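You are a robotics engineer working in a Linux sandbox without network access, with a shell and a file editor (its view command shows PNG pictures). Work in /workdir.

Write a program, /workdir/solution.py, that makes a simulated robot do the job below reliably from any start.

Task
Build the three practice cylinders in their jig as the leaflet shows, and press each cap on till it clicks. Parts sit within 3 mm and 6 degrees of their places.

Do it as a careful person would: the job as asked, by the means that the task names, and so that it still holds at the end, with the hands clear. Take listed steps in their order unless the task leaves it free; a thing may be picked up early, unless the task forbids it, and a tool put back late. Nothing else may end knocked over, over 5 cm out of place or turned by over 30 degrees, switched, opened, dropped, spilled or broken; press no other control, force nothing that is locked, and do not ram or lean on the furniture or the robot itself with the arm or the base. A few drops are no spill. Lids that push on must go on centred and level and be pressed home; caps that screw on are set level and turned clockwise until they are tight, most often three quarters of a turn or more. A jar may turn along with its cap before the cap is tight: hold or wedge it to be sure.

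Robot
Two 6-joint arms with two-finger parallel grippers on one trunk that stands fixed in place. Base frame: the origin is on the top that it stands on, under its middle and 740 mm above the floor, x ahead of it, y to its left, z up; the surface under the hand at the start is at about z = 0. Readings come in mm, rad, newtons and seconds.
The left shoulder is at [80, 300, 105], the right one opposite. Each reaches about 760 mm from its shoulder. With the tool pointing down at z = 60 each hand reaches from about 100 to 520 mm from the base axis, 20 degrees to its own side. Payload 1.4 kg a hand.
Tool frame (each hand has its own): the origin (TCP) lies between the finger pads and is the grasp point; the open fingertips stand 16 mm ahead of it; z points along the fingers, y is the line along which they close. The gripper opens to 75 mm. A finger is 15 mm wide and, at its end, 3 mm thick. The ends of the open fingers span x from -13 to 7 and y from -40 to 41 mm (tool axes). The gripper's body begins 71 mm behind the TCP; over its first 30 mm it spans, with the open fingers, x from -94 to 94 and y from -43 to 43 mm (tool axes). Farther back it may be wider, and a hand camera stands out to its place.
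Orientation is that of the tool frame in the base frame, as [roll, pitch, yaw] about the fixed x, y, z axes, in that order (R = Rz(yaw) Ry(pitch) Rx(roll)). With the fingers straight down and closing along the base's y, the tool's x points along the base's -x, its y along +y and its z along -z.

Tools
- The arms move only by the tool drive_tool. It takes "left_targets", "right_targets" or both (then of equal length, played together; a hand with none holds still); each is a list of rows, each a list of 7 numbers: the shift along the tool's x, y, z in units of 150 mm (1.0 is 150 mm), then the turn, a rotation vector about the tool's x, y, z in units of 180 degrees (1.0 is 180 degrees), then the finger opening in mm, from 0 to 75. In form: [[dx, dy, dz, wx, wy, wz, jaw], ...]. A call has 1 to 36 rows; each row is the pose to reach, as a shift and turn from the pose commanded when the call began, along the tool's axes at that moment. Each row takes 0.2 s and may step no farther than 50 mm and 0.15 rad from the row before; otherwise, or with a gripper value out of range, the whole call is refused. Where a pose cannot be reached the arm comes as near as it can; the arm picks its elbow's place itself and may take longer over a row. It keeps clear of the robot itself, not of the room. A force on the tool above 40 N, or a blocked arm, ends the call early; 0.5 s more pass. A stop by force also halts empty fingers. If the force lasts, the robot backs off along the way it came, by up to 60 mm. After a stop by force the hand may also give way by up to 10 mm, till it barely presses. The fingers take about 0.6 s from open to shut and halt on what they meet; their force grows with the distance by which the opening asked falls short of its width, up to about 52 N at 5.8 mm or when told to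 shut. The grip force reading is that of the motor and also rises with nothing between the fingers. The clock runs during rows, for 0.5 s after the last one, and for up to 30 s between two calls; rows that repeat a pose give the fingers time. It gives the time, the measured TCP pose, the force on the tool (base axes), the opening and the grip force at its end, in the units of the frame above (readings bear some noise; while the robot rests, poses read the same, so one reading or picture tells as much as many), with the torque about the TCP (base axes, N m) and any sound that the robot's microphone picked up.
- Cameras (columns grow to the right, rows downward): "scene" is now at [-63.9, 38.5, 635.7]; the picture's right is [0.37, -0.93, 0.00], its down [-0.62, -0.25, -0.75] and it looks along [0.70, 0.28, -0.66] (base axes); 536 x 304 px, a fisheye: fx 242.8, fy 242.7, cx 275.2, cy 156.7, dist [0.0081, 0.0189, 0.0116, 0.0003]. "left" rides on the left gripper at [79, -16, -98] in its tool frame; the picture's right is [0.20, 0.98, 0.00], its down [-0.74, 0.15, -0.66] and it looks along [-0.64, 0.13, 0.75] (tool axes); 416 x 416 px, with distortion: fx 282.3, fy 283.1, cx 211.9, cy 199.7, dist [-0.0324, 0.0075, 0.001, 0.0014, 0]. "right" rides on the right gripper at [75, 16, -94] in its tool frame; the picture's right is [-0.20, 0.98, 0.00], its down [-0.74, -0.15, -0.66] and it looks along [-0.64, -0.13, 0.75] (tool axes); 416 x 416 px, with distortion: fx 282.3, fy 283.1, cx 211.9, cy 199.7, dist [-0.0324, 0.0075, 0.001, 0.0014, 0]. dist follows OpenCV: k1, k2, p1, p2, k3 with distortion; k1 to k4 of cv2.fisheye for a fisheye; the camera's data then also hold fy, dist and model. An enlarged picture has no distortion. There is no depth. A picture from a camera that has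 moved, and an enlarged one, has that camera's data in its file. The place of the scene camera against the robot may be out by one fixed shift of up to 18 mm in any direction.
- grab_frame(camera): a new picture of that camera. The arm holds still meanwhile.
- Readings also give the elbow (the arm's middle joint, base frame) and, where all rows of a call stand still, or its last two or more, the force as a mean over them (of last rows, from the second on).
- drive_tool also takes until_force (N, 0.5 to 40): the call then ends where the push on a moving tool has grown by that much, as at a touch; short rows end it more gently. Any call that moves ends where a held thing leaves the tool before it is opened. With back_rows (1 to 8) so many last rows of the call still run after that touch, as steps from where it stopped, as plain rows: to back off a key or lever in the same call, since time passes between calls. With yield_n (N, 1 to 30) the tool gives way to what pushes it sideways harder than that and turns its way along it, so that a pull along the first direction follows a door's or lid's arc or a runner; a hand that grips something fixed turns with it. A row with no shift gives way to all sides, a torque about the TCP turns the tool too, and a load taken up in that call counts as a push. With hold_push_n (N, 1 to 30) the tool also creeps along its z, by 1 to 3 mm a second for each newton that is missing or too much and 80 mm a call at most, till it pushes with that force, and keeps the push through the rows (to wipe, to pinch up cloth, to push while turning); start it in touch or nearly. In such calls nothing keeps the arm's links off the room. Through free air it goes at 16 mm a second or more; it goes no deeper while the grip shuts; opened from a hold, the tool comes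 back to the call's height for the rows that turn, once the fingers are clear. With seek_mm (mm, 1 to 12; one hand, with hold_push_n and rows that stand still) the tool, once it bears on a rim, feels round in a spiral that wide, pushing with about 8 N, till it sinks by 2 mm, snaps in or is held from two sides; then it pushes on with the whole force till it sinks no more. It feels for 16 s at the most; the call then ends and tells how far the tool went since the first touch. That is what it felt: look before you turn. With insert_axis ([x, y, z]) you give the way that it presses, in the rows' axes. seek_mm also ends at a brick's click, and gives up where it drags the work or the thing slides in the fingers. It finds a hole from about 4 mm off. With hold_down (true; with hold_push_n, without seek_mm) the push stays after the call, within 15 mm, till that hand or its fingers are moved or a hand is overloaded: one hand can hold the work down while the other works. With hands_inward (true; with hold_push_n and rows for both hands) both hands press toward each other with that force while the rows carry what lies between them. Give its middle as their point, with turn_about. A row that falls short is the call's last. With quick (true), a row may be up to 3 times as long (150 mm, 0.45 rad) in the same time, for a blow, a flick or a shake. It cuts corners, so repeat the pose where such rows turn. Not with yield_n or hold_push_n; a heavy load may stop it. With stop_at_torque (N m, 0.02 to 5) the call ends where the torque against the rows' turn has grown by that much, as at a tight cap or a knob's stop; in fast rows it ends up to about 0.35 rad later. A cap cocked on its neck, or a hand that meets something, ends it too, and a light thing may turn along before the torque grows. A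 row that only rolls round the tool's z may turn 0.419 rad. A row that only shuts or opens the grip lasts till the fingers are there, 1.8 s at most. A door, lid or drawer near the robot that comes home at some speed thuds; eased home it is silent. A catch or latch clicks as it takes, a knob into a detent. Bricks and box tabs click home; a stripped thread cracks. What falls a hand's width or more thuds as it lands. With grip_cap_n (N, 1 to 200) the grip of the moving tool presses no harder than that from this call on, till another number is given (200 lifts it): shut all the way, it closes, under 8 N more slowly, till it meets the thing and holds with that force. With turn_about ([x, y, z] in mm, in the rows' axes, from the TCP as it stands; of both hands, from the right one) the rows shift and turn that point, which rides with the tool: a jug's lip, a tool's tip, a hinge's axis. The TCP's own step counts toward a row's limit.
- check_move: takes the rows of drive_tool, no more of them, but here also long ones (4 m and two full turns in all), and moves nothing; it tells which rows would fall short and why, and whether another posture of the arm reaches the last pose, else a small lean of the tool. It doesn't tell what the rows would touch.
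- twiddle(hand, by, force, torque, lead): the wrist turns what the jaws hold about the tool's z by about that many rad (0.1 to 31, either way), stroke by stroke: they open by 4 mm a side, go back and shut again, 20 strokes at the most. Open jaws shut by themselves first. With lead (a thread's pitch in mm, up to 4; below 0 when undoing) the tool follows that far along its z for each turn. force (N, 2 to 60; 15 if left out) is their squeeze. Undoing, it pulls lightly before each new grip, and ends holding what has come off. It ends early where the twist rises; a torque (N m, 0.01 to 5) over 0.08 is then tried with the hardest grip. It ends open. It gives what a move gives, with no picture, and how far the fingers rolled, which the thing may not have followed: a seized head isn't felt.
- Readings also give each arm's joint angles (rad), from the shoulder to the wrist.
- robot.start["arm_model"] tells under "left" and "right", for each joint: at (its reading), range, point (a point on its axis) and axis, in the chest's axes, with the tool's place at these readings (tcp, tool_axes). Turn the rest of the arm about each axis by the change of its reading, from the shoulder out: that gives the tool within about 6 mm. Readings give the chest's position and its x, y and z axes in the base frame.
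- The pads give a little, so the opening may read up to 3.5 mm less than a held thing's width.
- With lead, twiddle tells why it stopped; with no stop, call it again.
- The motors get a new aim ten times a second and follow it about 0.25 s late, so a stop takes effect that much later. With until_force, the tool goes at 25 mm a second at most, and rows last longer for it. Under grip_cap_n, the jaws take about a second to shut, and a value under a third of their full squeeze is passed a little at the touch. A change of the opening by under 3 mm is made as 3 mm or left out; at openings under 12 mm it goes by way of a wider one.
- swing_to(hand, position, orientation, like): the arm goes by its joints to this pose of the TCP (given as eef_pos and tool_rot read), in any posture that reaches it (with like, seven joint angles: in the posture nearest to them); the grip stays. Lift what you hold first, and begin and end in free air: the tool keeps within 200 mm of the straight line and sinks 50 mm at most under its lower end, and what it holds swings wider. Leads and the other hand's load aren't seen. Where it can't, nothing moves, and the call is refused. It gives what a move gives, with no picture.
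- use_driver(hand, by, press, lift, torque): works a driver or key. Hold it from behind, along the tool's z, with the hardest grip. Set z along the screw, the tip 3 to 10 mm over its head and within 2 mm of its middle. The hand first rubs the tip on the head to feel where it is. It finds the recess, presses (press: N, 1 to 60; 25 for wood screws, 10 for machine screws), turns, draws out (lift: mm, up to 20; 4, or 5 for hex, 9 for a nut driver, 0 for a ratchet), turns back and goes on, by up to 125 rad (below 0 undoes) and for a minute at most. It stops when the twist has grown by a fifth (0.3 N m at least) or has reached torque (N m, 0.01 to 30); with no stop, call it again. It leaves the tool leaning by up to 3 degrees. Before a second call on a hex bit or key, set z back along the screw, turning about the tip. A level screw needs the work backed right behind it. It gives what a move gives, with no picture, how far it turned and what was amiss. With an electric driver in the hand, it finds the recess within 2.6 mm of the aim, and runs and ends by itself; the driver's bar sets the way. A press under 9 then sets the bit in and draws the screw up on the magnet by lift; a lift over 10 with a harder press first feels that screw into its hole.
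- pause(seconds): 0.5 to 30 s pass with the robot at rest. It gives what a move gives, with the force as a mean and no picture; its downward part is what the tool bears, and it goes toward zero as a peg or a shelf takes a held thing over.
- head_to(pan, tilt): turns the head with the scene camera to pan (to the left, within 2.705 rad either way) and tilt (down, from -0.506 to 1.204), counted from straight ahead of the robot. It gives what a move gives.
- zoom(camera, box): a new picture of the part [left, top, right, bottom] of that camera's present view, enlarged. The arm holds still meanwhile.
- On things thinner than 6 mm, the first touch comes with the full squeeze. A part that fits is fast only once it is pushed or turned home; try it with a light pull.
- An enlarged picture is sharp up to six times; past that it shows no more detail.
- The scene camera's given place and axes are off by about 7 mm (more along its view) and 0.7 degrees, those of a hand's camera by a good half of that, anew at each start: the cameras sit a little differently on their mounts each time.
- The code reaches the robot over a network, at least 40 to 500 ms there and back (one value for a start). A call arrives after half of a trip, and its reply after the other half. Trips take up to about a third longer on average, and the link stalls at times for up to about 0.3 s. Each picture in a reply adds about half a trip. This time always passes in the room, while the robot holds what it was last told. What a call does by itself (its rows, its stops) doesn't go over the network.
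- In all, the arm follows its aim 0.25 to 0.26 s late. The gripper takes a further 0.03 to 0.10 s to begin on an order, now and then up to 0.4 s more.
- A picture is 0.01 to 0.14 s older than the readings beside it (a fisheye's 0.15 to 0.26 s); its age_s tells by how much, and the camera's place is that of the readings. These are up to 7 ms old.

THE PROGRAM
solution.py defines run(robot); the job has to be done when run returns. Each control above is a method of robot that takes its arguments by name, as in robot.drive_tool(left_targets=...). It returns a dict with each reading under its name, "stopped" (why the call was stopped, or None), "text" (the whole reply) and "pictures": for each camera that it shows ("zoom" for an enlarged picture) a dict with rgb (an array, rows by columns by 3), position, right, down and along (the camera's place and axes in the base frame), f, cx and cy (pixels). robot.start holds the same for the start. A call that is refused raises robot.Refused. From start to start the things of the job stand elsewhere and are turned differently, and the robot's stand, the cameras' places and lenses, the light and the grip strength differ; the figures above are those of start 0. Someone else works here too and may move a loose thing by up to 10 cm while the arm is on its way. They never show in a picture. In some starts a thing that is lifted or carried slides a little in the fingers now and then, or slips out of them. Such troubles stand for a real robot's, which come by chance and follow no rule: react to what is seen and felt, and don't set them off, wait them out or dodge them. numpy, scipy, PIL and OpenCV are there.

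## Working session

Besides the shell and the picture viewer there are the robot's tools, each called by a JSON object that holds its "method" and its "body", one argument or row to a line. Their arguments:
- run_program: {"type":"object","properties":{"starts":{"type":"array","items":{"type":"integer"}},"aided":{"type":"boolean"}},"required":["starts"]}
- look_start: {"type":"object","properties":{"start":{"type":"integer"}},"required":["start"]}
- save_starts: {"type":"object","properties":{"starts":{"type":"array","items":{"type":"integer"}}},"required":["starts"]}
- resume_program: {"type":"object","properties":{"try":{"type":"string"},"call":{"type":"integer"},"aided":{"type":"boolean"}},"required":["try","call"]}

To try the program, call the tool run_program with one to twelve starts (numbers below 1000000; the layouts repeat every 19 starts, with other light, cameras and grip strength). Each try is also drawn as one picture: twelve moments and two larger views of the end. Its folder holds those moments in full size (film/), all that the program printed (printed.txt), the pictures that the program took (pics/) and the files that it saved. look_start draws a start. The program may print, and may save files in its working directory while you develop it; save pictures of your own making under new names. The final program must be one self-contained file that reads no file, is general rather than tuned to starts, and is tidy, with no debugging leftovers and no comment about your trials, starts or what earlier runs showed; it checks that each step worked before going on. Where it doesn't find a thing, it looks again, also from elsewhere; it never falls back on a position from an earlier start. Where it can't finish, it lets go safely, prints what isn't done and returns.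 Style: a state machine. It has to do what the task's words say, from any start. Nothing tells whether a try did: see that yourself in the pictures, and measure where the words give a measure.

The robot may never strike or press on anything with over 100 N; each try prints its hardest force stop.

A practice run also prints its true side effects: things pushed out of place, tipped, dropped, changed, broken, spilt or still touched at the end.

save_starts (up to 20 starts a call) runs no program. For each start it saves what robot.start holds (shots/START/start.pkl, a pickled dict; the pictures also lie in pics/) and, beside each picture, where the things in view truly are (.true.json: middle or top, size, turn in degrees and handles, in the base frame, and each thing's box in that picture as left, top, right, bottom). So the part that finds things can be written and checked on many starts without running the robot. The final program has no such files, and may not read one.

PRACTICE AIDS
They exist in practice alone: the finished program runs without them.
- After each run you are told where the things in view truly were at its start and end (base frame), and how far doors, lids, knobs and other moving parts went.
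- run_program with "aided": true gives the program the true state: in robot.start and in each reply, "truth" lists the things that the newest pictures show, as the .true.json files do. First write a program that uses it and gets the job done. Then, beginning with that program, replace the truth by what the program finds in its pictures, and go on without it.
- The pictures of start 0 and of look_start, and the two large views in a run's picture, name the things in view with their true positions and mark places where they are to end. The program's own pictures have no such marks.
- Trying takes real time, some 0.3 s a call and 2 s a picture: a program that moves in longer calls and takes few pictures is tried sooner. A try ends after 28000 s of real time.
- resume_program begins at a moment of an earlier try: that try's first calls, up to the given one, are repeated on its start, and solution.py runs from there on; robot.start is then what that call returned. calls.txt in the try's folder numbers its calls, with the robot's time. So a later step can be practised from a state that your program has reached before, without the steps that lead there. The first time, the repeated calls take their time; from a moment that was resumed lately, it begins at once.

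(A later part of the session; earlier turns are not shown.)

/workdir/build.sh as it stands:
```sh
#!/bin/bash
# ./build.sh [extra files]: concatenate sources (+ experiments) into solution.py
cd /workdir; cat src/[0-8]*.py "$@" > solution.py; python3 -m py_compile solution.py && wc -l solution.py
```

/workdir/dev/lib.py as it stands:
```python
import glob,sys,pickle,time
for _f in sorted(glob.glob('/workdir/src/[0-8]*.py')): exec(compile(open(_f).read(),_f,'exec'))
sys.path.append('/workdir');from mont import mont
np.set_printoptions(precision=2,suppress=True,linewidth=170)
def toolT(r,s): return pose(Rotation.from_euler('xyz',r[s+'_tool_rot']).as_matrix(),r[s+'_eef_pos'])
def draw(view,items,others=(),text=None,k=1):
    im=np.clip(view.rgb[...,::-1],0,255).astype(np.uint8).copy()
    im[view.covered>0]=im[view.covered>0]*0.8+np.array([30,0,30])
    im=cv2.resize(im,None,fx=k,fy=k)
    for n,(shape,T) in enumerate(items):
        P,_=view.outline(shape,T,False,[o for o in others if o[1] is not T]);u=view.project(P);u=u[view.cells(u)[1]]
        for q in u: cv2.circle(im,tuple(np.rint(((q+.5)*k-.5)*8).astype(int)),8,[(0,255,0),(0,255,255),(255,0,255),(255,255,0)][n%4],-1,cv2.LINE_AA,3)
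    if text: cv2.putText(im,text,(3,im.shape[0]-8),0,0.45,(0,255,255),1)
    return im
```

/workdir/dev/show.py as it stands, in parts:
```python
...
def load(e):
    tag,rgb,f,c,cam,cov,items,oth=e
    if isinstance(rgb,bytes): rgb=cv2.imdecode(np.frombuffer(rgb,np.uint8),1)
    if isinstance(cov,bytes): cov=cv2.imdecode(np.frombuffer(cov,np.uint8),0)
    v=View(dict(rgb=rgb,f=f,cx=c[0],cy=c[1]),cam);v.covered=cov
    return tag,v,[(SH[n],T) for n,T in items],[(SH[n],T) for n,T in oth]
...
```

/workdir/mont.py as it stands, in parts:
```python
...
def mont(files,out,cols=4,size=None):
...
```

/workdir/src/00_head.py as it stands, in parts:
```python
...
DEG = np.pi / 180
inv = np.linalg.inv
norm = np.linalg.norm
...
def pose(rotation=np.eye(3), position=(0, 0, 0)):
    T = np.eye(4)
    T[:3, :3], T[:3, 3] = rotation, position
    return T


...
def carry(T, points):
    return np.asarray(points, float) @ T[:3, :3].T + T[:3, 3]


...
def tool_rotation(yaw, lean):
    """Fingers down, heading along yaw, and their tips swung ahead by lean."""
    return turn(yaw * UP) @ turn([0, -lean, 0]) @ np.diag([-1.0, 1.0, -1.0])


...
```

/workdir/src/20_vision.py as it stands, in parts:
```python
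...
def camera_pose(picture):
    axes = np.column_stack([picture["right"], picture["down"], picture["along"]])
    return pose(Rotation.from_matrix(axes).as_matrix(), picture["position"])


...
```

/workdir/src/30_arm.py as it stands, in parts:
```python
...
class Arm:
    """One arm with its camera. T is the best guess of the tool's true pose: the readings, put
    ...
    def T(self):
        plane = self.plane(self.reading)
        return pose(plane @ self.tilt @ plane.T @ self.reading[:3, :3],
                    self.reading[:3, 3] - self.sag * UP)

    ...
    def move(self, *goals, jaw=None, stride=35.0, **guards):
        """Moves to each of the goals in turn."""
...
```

View /workdir/pics/m.png

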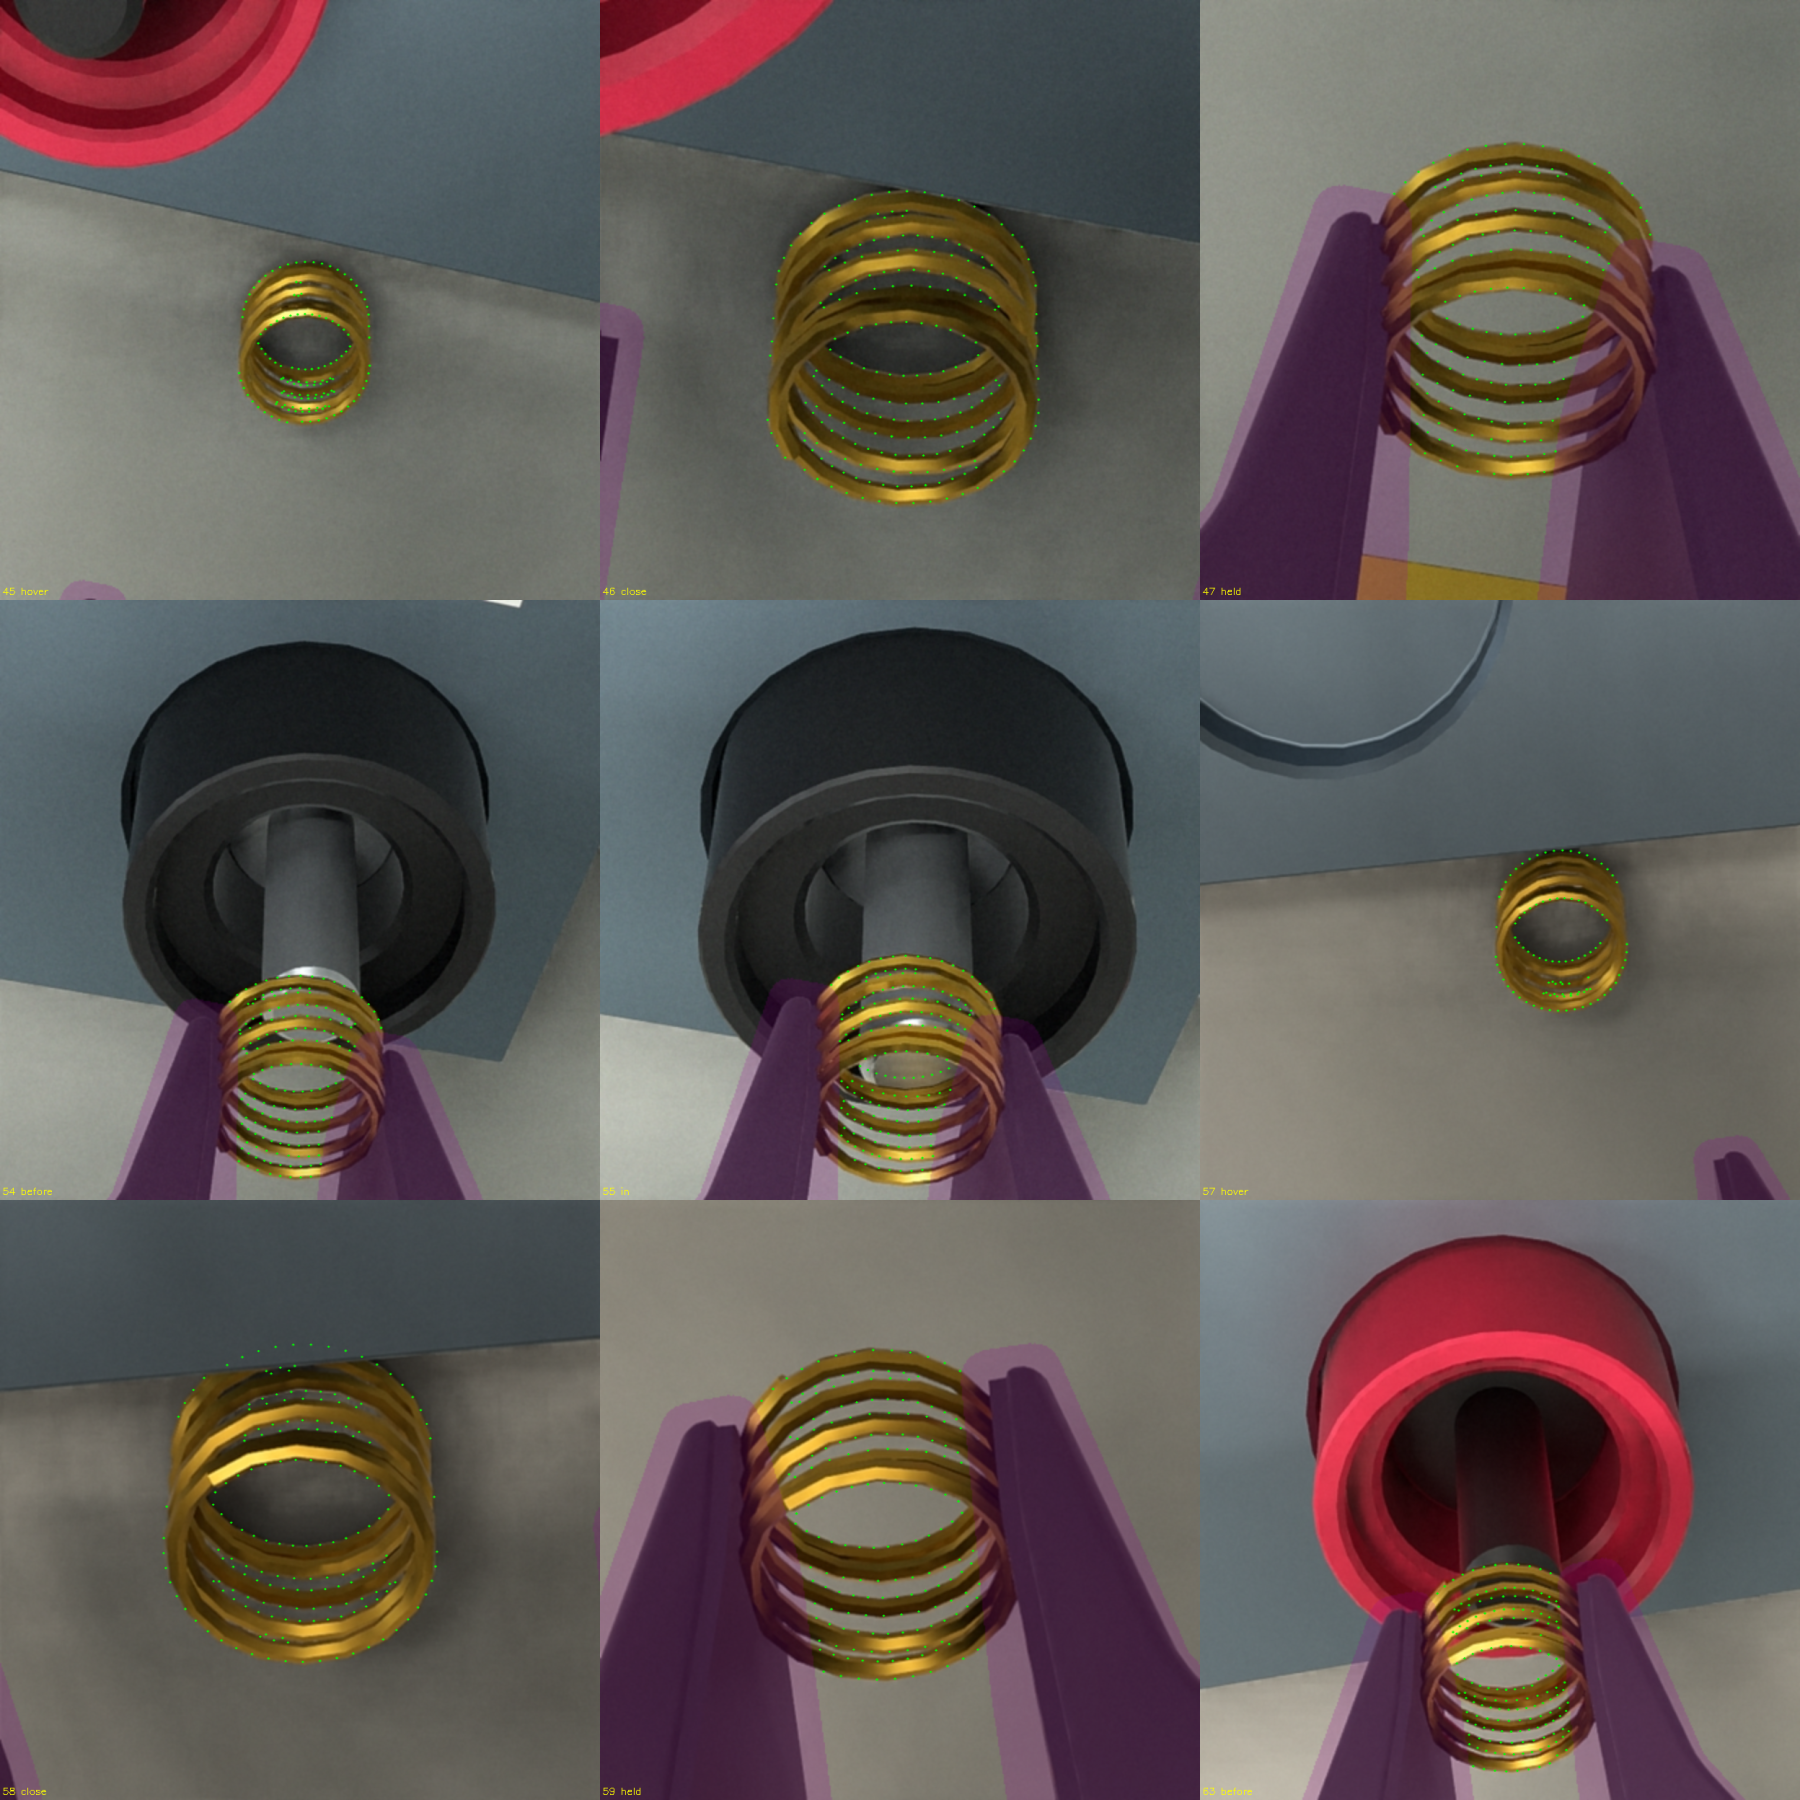

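```bash
cd /workdir; cat > exp2.py <<'E'
import pickle
np.set_printoptions(precision=2,suppress=True,linewidth=170)
def run(robot):
    arms=[Arm(robot,s) for s in ('left','right')]
    for a,sg in zip(arms,(1,-1)):
        a.move(pose(tool_rotation(sg*15*DEG,50*DEG),(280,360*sg,330)));print(a.reply['stopped'],a.T[:3,3])
    r=robot.head_to(pan=0,tilt=1.05);print(r['pictures'].keys())
    p=r['pictures']['scene'] if 'scene' in r['pictures'] else robot.grab_frame(camera='scene')['pictures']['scene']
    loc=carry(inv(camera_pose(p)),[(x,y,z) for x in (60,350,640) for y in (-500,0,460) for z in (0,38)])
    rr=norm(loc[:,:2],axis=1,keepdims=True);u=loc[:,:2]/rr*np.arctan2(rr,loc[:,2:])*p['f']+(p['cx'],p['cy'])
    lo,hi=u.min(0),u.max(0);size=(hi-lo-24)/(3,2)+24;print(lo,hi,size,p['rgb'].shape,p['f'])
    out=[]
    for i in range(3):
        for j in range(2):
            c=lo+(size-24)*(i,j);r=robot.zoom(camera='scene',box=[int(round(v)) for v in (*c,*(c+size))])
            out.append((r['pictures']['zoom'],r.get('truth')))
    pickle.dump(dict(full=p,tiles=out),open('survey.pkl','wb'))
E
./build.sh exp2.py
```

```text
736 solution.py
```

{"method": "run_program", "body": {
  "starts": [19,20,21],
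  "aided": true
}}

```text
start 19: the program ran to its end; ended at 11 s after 10 calls; force stops 0; side effects: none; picture: runs/009_start19/film.png
truly, at the start (base frame, mm): cylinder housing middle [447.0, -104.0, 13.0], turned -80.0 degrees; small piston middle [137.0, 186.0, 19.0], turned 127.0 degrees; cylinder housing middle [318.0, 222.0, 13.0], turned -179.0 degrees; large piston middle [394.0, -183.0, 19.0], turned 141.0 degrees; piston spring middle [409.0, -232.0, 6.0], turned 2.0 degrees; cylinder housing middle [388.0, 175.0, 13.0], turned 95.0 degrees; large piston middle [214.0, 80.0, 19.0], turned 48.0 degrees; piston spring middle [473.0, -208.0, 6.0], turned -165.0 degrees; cylinder cap middle [253.0, -201.0, 7.0], turned -119.0 degrees; cylinder cap middle [156.0, -89.0, 7.0], turned 166.0 degrees; cylinder cap middle [240.0, -119.0, 7.0], turned -33.0 degrees; blanking block middle [370.0, -436.0, 14.0], turned -90.0 degrees; seal plate middle [280.0, -434.0, 12.0], turned -90.0 degrees; solenoid valve middle [370.0, -494.0, 26.0], turned -90.0 degrees; valve coil middle [450.0, -500.0, 14.0], turned -90.0 degrees; cylinder leaflet middle [657.0, 62.0, 133.0], turned -93.0 degrees
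truly, at the end (base frame, mm): cylinder housing middle [447.0, -104.0, 13.0], turned -80.0 degrees; small piston middle [137.0, 186.0, 19.0], turned 127.0 degrees; piston spring middle [188.0, -241.0, 6.0], turned 161.0 degrees; cylinder housing middle [318.0, 222.0, 13.0], turned -179.0 degrees; large piston middle [394.0, -183.0, 19.0], turned 141.0 degrees; piston spring middle [409.0, -232.0, 6.0], turned 2.0 degrees; cylinder housing middle [388.0, 175.0, 13.0], turned 95.0 degrees; large piston middle [214.0, 80.0, 19.0], turned 48.0 degrees; cylinder cap middle [253.0, -201.0, 7.0], turned -119.0 degrees; cylinder cap middle [156.0, -89.0, 7.0], turned 166.0 degrees; cylinder cap middle [240.0, -119.0, 7.0], turned -33.0 degrees; seal plate middle [280.0, -434.0, 12.0], turned -90.0 degrees; blanking block middle [370.0, -436.0, 14.0], turned -90.0 degrees; seal plate middle [280.0, -490.0, 12.0], turned -90.0 degrees; solenoid valve middle [370.0, -494.0, 26.0], turned -90.0 degrees; seal plate middle [280.0, -546.0, 12.0], turned -90.0 degrees
None [280.  359.4 328.6]
None [ 278.8 -359.5  327.7]
dict_keys([])
[111.54  63.96] [448.89 228.  ] [128.45  94.02] (304, 536, 3) 242.8

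start 20: the program ran to its end; ended at 7 s after 10 calls; force stops 0; side effects: none; picture: runs/009_start20/film.png
truly, at the start (base frame, mm): cylinder housing middle [324.0, 235.0, 13.0], turned 109.0 degrees; small piston middle [286.0, 181.0, 19.0], turned 173.0 degrees; cylinder housing middle [404.0, 159.0, 13.0], turned -86.0 degrees; large piston middle [427.0, 96.0, 19.0], turned 112.0 degrees; cylinder housing middle [255.0, 108.0, 13.0], turned 20.0 degrees; large piston middle [151.0, 245.0, 19.0], turned -79.0 degrees; piston spring middle [316.0, -321.0, 6.0], turned 153.0 degrees; cylinder cap middle [265.0, -201.0, 7.0], turned 88.0 degrees; cylinder cap middle [262.0, -59.0, 7.0], turned -50.0 degrees; cylinder cap middle [433.0, -202.0, 7.0], turned -129.0 degrees; blanking block middle [370.0, -436.0, 14.0], turned -90.0 degrees; solenoid valve middle [370.0, -494.0, 26.0], turned -90.0 degrees; valve coil middle [450.0, -500.0, 14.0], turned -90.0 degrees; seal plate middle [280.0, -546.0, 12.0], turned -90.0 degrees; solenoid valve middle [370.0, -610.0, 26.0], turned -90.0 degrees; seal plate middle [280.0, -602.0, 12.0], turned -90.0 degrees
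truly, at the end (base frame, mm): cylinder housing middle [324.0, 235.0, 13.0], turned 109.0 degrees; small piston middle [286.0, 181.0, 19.0], turned 173.0 degrees; cylinder housing middle [404.0, 159.0, 13.0], turned -86.0 degrees; large piston middle [427.0, 96.0, 19.0], turned 112.0 degrees; cylinder housing middle [255.0, 108.0, 13.0], turned 20.0 degrees; large piston middle [151.0, 245.0, 19.0], turned -79.0 degrees; piston spring middle [316.0, -321.0, 6.0], turned 153.0 degrees; cylinder cap middle [265.0, -201.0, 7.0], turned 88.0 degrees; cylinder cap middle [262.0, -59.0, 7.0], turned -50.0 degrees; cylinder cap middle [433.0, -202.0, 7.0], turned -129.0 degrees; seal plate middle [280.0, -434.0, 12.0], turned -90.0 degrees; blanking block middle [370.0, -436.0, 14.0], turned -90.0 degrees; seal plate middle [280.0, -490.0, 12.0], turned -90.0 degrees; solenoid valve middle [370.0, -494.0, 26.0], turned -90.0 degrees; seal plate middle [280.0, -546.0, 12.0], turned -90.0 degrees; solenoid valve middle [370.0, -552.0, 26.0], turned -90.0 degrees
None [279.  360.2 328.9]
None [ 280.1 -359.1  329.4]
dict_keys([])
[111.4   64.01] [448.7  228.02] [128.43  94.  ] (304, 536, 3) 242.8

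start 21: the program ran to its end; ended at 8 s after 10 calls; force stops 0; side effects: none; picture: runs/009_start21/film.png
truly, at the start (base frame, mm): cylinder housing middle [468.0, 105.0, 13.0], turned -28.0 degrees; small piston middle [347.0, 136.0, 19.0], turned 104.0 degrees; piston spring middle [497.0, -332.0, 6.0], turned -37.0 degrees; cylinder housing middle [152.0, 10.0, 13.0], turned 58.0 degrees; large piston middle [430.0, -34.0, 19.0], turned -15.0 degrees; cylinder housing middle [149.0, -183.0, 13.0], turned 123.0 degrees; large piston middle [480.0, 4.0, 19.0], turned 49.0 degrees; piston spring middle [405.0, -242.0, 6.0], turned -27.0 degrees; cylinder cap middle [478.0, -181.0, 7.0], turned -86.0 degrees; cylinder cap middle [265.0, -137.0, 7.0], turned 126.0 degrees; cylinder cap middle [225.0, -343.0, 7.0], turned 36.0 degrees; cylinder leaflet middle [661.0, -264.0, 133.0], turned -90.0 degrees; seal plate middle [280.0, -534.0, 12.0], turned -90.0 degrees; solenoid valve middle [370.0, -594.0, 26.0], turned -90.0 degrees; seal plate middle [280.0, -590.0, 12.0], turned -90.0 degrees; solenoid valve middle [370.0, -652.0, 26.0], turned -90.0 degrees
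truly, at the end (base frame, mm): cylinder housing middle [468.0, 105.0, 13.0], turned -28.0 degrees; small piston middle [347.0, 136.0, 19.0], turned 104.0 degrees; cylinder housing middle [152.0, 10.0, 13.0], turned 58.0 degrees; large piston middle [430.0, -34.0, 19.0], turned -15.0 degrees; cylinder housing middle [149.0, -183.0, 13.0], turned 123.0 degrees; large piston middle [480.0, 4.0, 19.0], turned 49.0 degrees; piston spring middle [405.0, -242.0, 6.0], turned -27.0 degrees; cylinder cap middle [478.0, -181.0, 7.0], turned -86.0 degrees; cylinder cap middle [265.0, -137.0, 7.0], turned 126.0 degrees; cylinder cap middle [225.0, -343.0, 7.0], turned 36.0 degrees; seal plate middle [280.0, -534.0, 12.0], turned -90.0 degrees; blanking block middle [370.0, -536.0, 14.0], turned -90.0 degrees; seal plate middle [280.0, -590.0, 12.0], turned -90.0 degrees; solenoid valve middle [370.0, -594.0, 26.0], turned -90.0 degrees; seal plate middle [280.0, -646.0, 12.0], turned -90.0 degrees; valve coil middle [450.0, -600.0, 14.0], turned -90.0 degrees
None [280.1 359.8 329. ]
None [ 279.9 -359.5  327.6]
dict_keys([])
[111.61  63.28] [448.93 227.28] [128.44  94.  ] (304, 536, 3) 242.8
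```

```bash
ls -la --time-style=full-iso /workdir/runs/*_start19 /workdir/runs/*_start2[01]
```

```text
/workdir/runs/009_start19:
total 6452
drwxr-xr-x  4 agent agent    4096 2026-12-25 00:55:32.689099485 +0000 .
drwxr-xr-x 12 agent agent    4096 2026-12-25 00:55:12.241100403 +0000 ..
-rw-r--r--  1 agent agent     154 1970-01-01 00:00:00.000000000 +0000 calls.txt
drwxr-xr-x  2 agent agent    4096 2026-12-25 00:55:32.681099485 +0000 film
-rw-r--r--  1 agent agent  868198 1970-01-01 00:00:00.000000000 +0000 film.png
drwxr-xr-x  2 agent agent    4096 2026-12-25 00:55:26.942438559 +0000 pics
-rw-r--r--  1 agent agent     135 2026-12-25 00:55:19.773100065 +0000 printed.txt
-rw-r--r--  1 agent agent   34168 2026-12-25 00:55:12.247749993 +0000 solution.py
-rw-r--r--  1 agent agent 5676476 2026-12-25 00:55:26.954827522 +0000 survey.pkl

/workdir/runs/009_start20:
total 6500
drwxr-xr-x  4 agent agent    4096 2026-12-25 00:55:30.941099563 +0000 .
drwxr-xr-x 12 agent agent    4096 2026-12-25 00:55:12.241100403 +0000 ..
-rw-r--r--  1 agent agent     152 1970-01-01 00:00:00.000000000 +0000 calls.txt
drwxr-xr-x  2 agent agent    4096 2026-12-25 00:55:30.933099564 +0000 film
-rw-r--r--  1 agent agent  917169 1970-01-01 00:00:00.000000000 +0000 film.png
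drwxr-xr-x  2 agent agent    4096 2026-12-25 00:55:25.158738821 +0000 pics
-rw-r--r--  1 agent agent     135 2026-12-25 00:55:19.653100070 +0000 printed.txt
-rw-r--r--  1 agent agent   34168 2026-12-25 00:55:11.928932710 +0000 solution.py
-rw-r--r--  1 agent agent 5676480 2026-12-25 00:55:25.173099822 +0000 survey.pkl

/workdir/runs/009_start21:
total 6464
drwxr-xr-x  4 agent agent    4096 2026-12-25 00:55:32.541099491 +0000 .
drwxr-xr-x 12 agent agent    4096 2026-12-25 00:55:12.241100403 +0000 ..
-rw-r--r--  1 agent agent     152 1970-01-01 00:00:00.000000000 +0000 calls.txt
drwxr-xr-x  2 agent agent    4096 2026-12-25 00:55:32.529099492 +0000 film
-rw-r--r--  1 agent agent  879984 1970-01-01 00:00:00.000000000 +0000 film.png
drwxr-xr-x  2 agent agent    4096 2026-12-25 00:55:26.953615037 +0000 pics
-rw-r--r--  1 agent agent     135 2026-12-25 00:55:20.417100036 +0000 printed.txt
-rw-r--r--  1 agent agent   34168 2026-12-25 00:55:12.106679952 +0000 solution.py
-rw-r--r--  1 agent agent 5676476 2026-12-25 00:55:26.969099742 +0000 survey.pkl
```

```bash
cd /workdir; sed -i "s/;print(a.reply\['stopped'\],a.T\[:3,3\])//; s/;print(r\['pictures'\].keys())//; s/;print(lo,hi,size,p\['rgb'\].shape,p\['f'\])//" exp2.py; ./build.sh exp2.py; cd dev; python3 - <<'E'
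from lib import *
d=pickle.load(open('../runs/009_start20/survey.pkl','rb'))
print([(t[0]['rgb'].shape,t[0]['f'],t[0]['cx'],t[0]['cy'],len(t[1])) for t in d['tiles']])
t=[x[0]['rgb'][...,::-1] for x in d['tiles']]
mont([t[0],t[2],t[4],t[1],t[3],t[5]],'/workdir/pics/m.png',3,None)
E
```

```text
736 solution.py
[((536, 536, 3), 774.7, 649.0, 448.8, 16), ((536, 536, 3), 797.1, 652.7, 169.7, 16), ((536, 536, 3), 944.9, 246.8, 459.8, 16), ((536, 536, 3), 964.9, 246.6, 164.6, 16), ((536, 536, 3), 745.0, -139.0, 445.3, 16), ((536, 536, 3), 767.4, -143.6, 171.7, 16)]
```

View /workdir/pics/m.png

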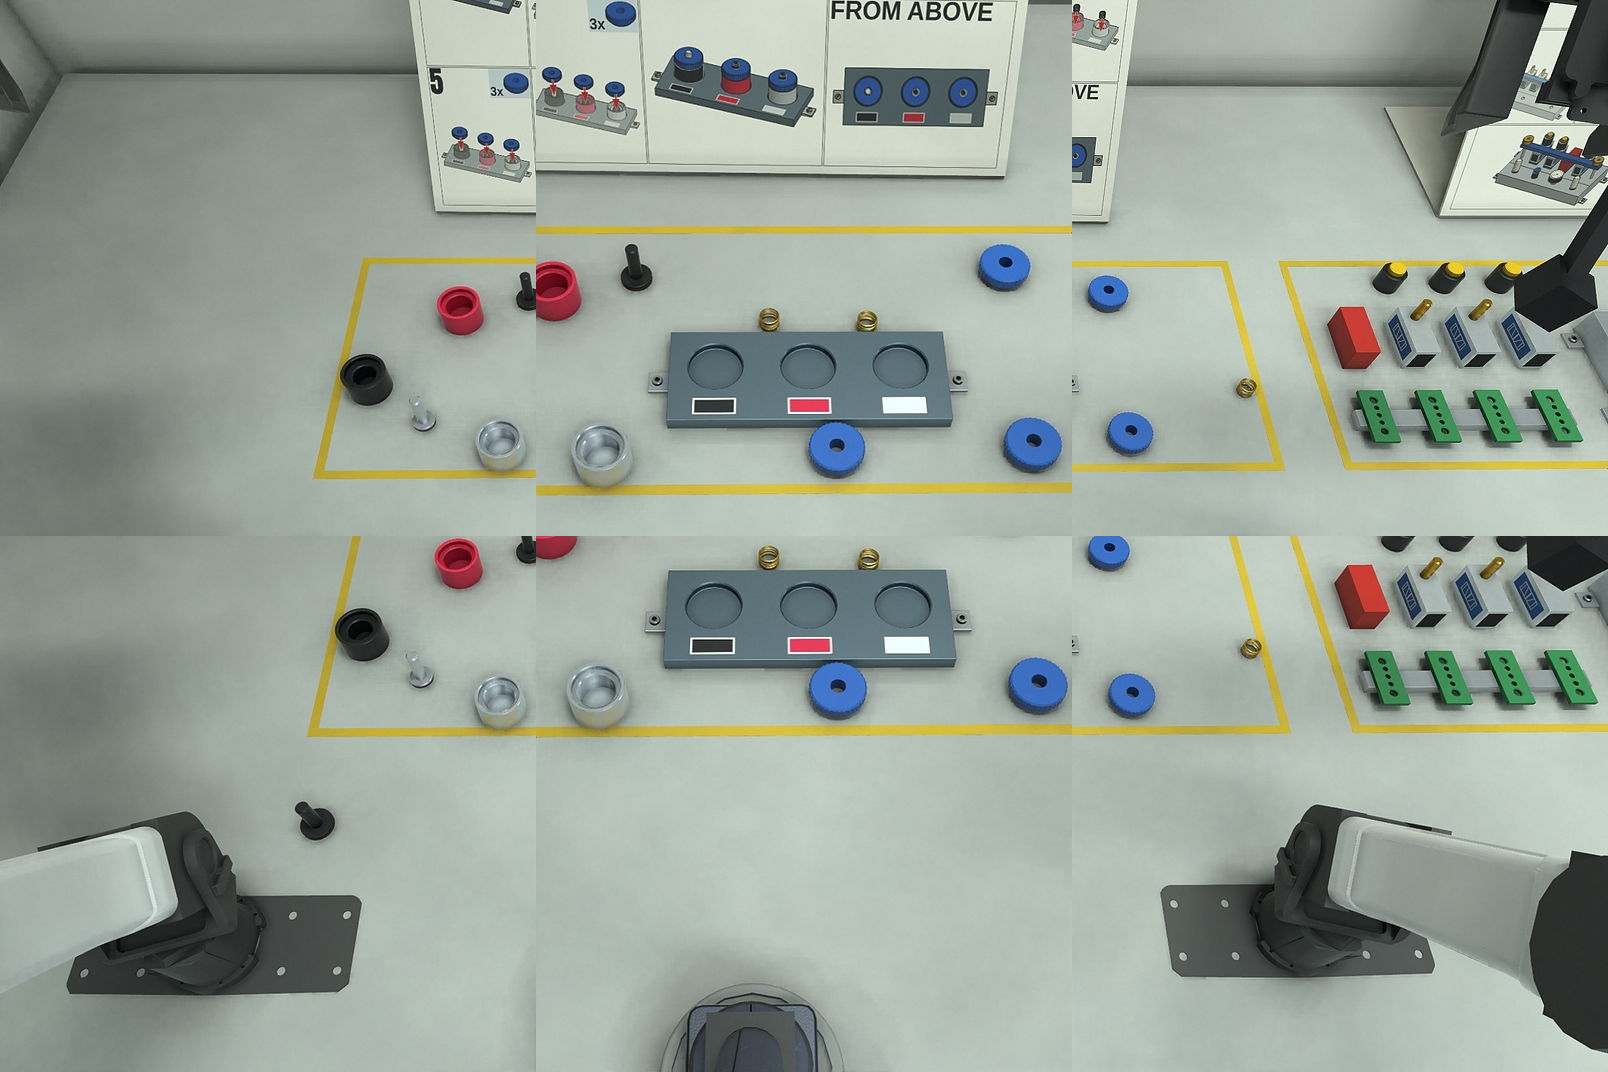

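```bash
cd /workdir; sed -i "s#(hi-lo-24)/(3,2)+24#(hi-lo-24)/(4,2)+24#; s/for i in range(3):/for i in range(4):/" exp2.py; ./build.sh exp2.py
```

```text
736 solution.py
```

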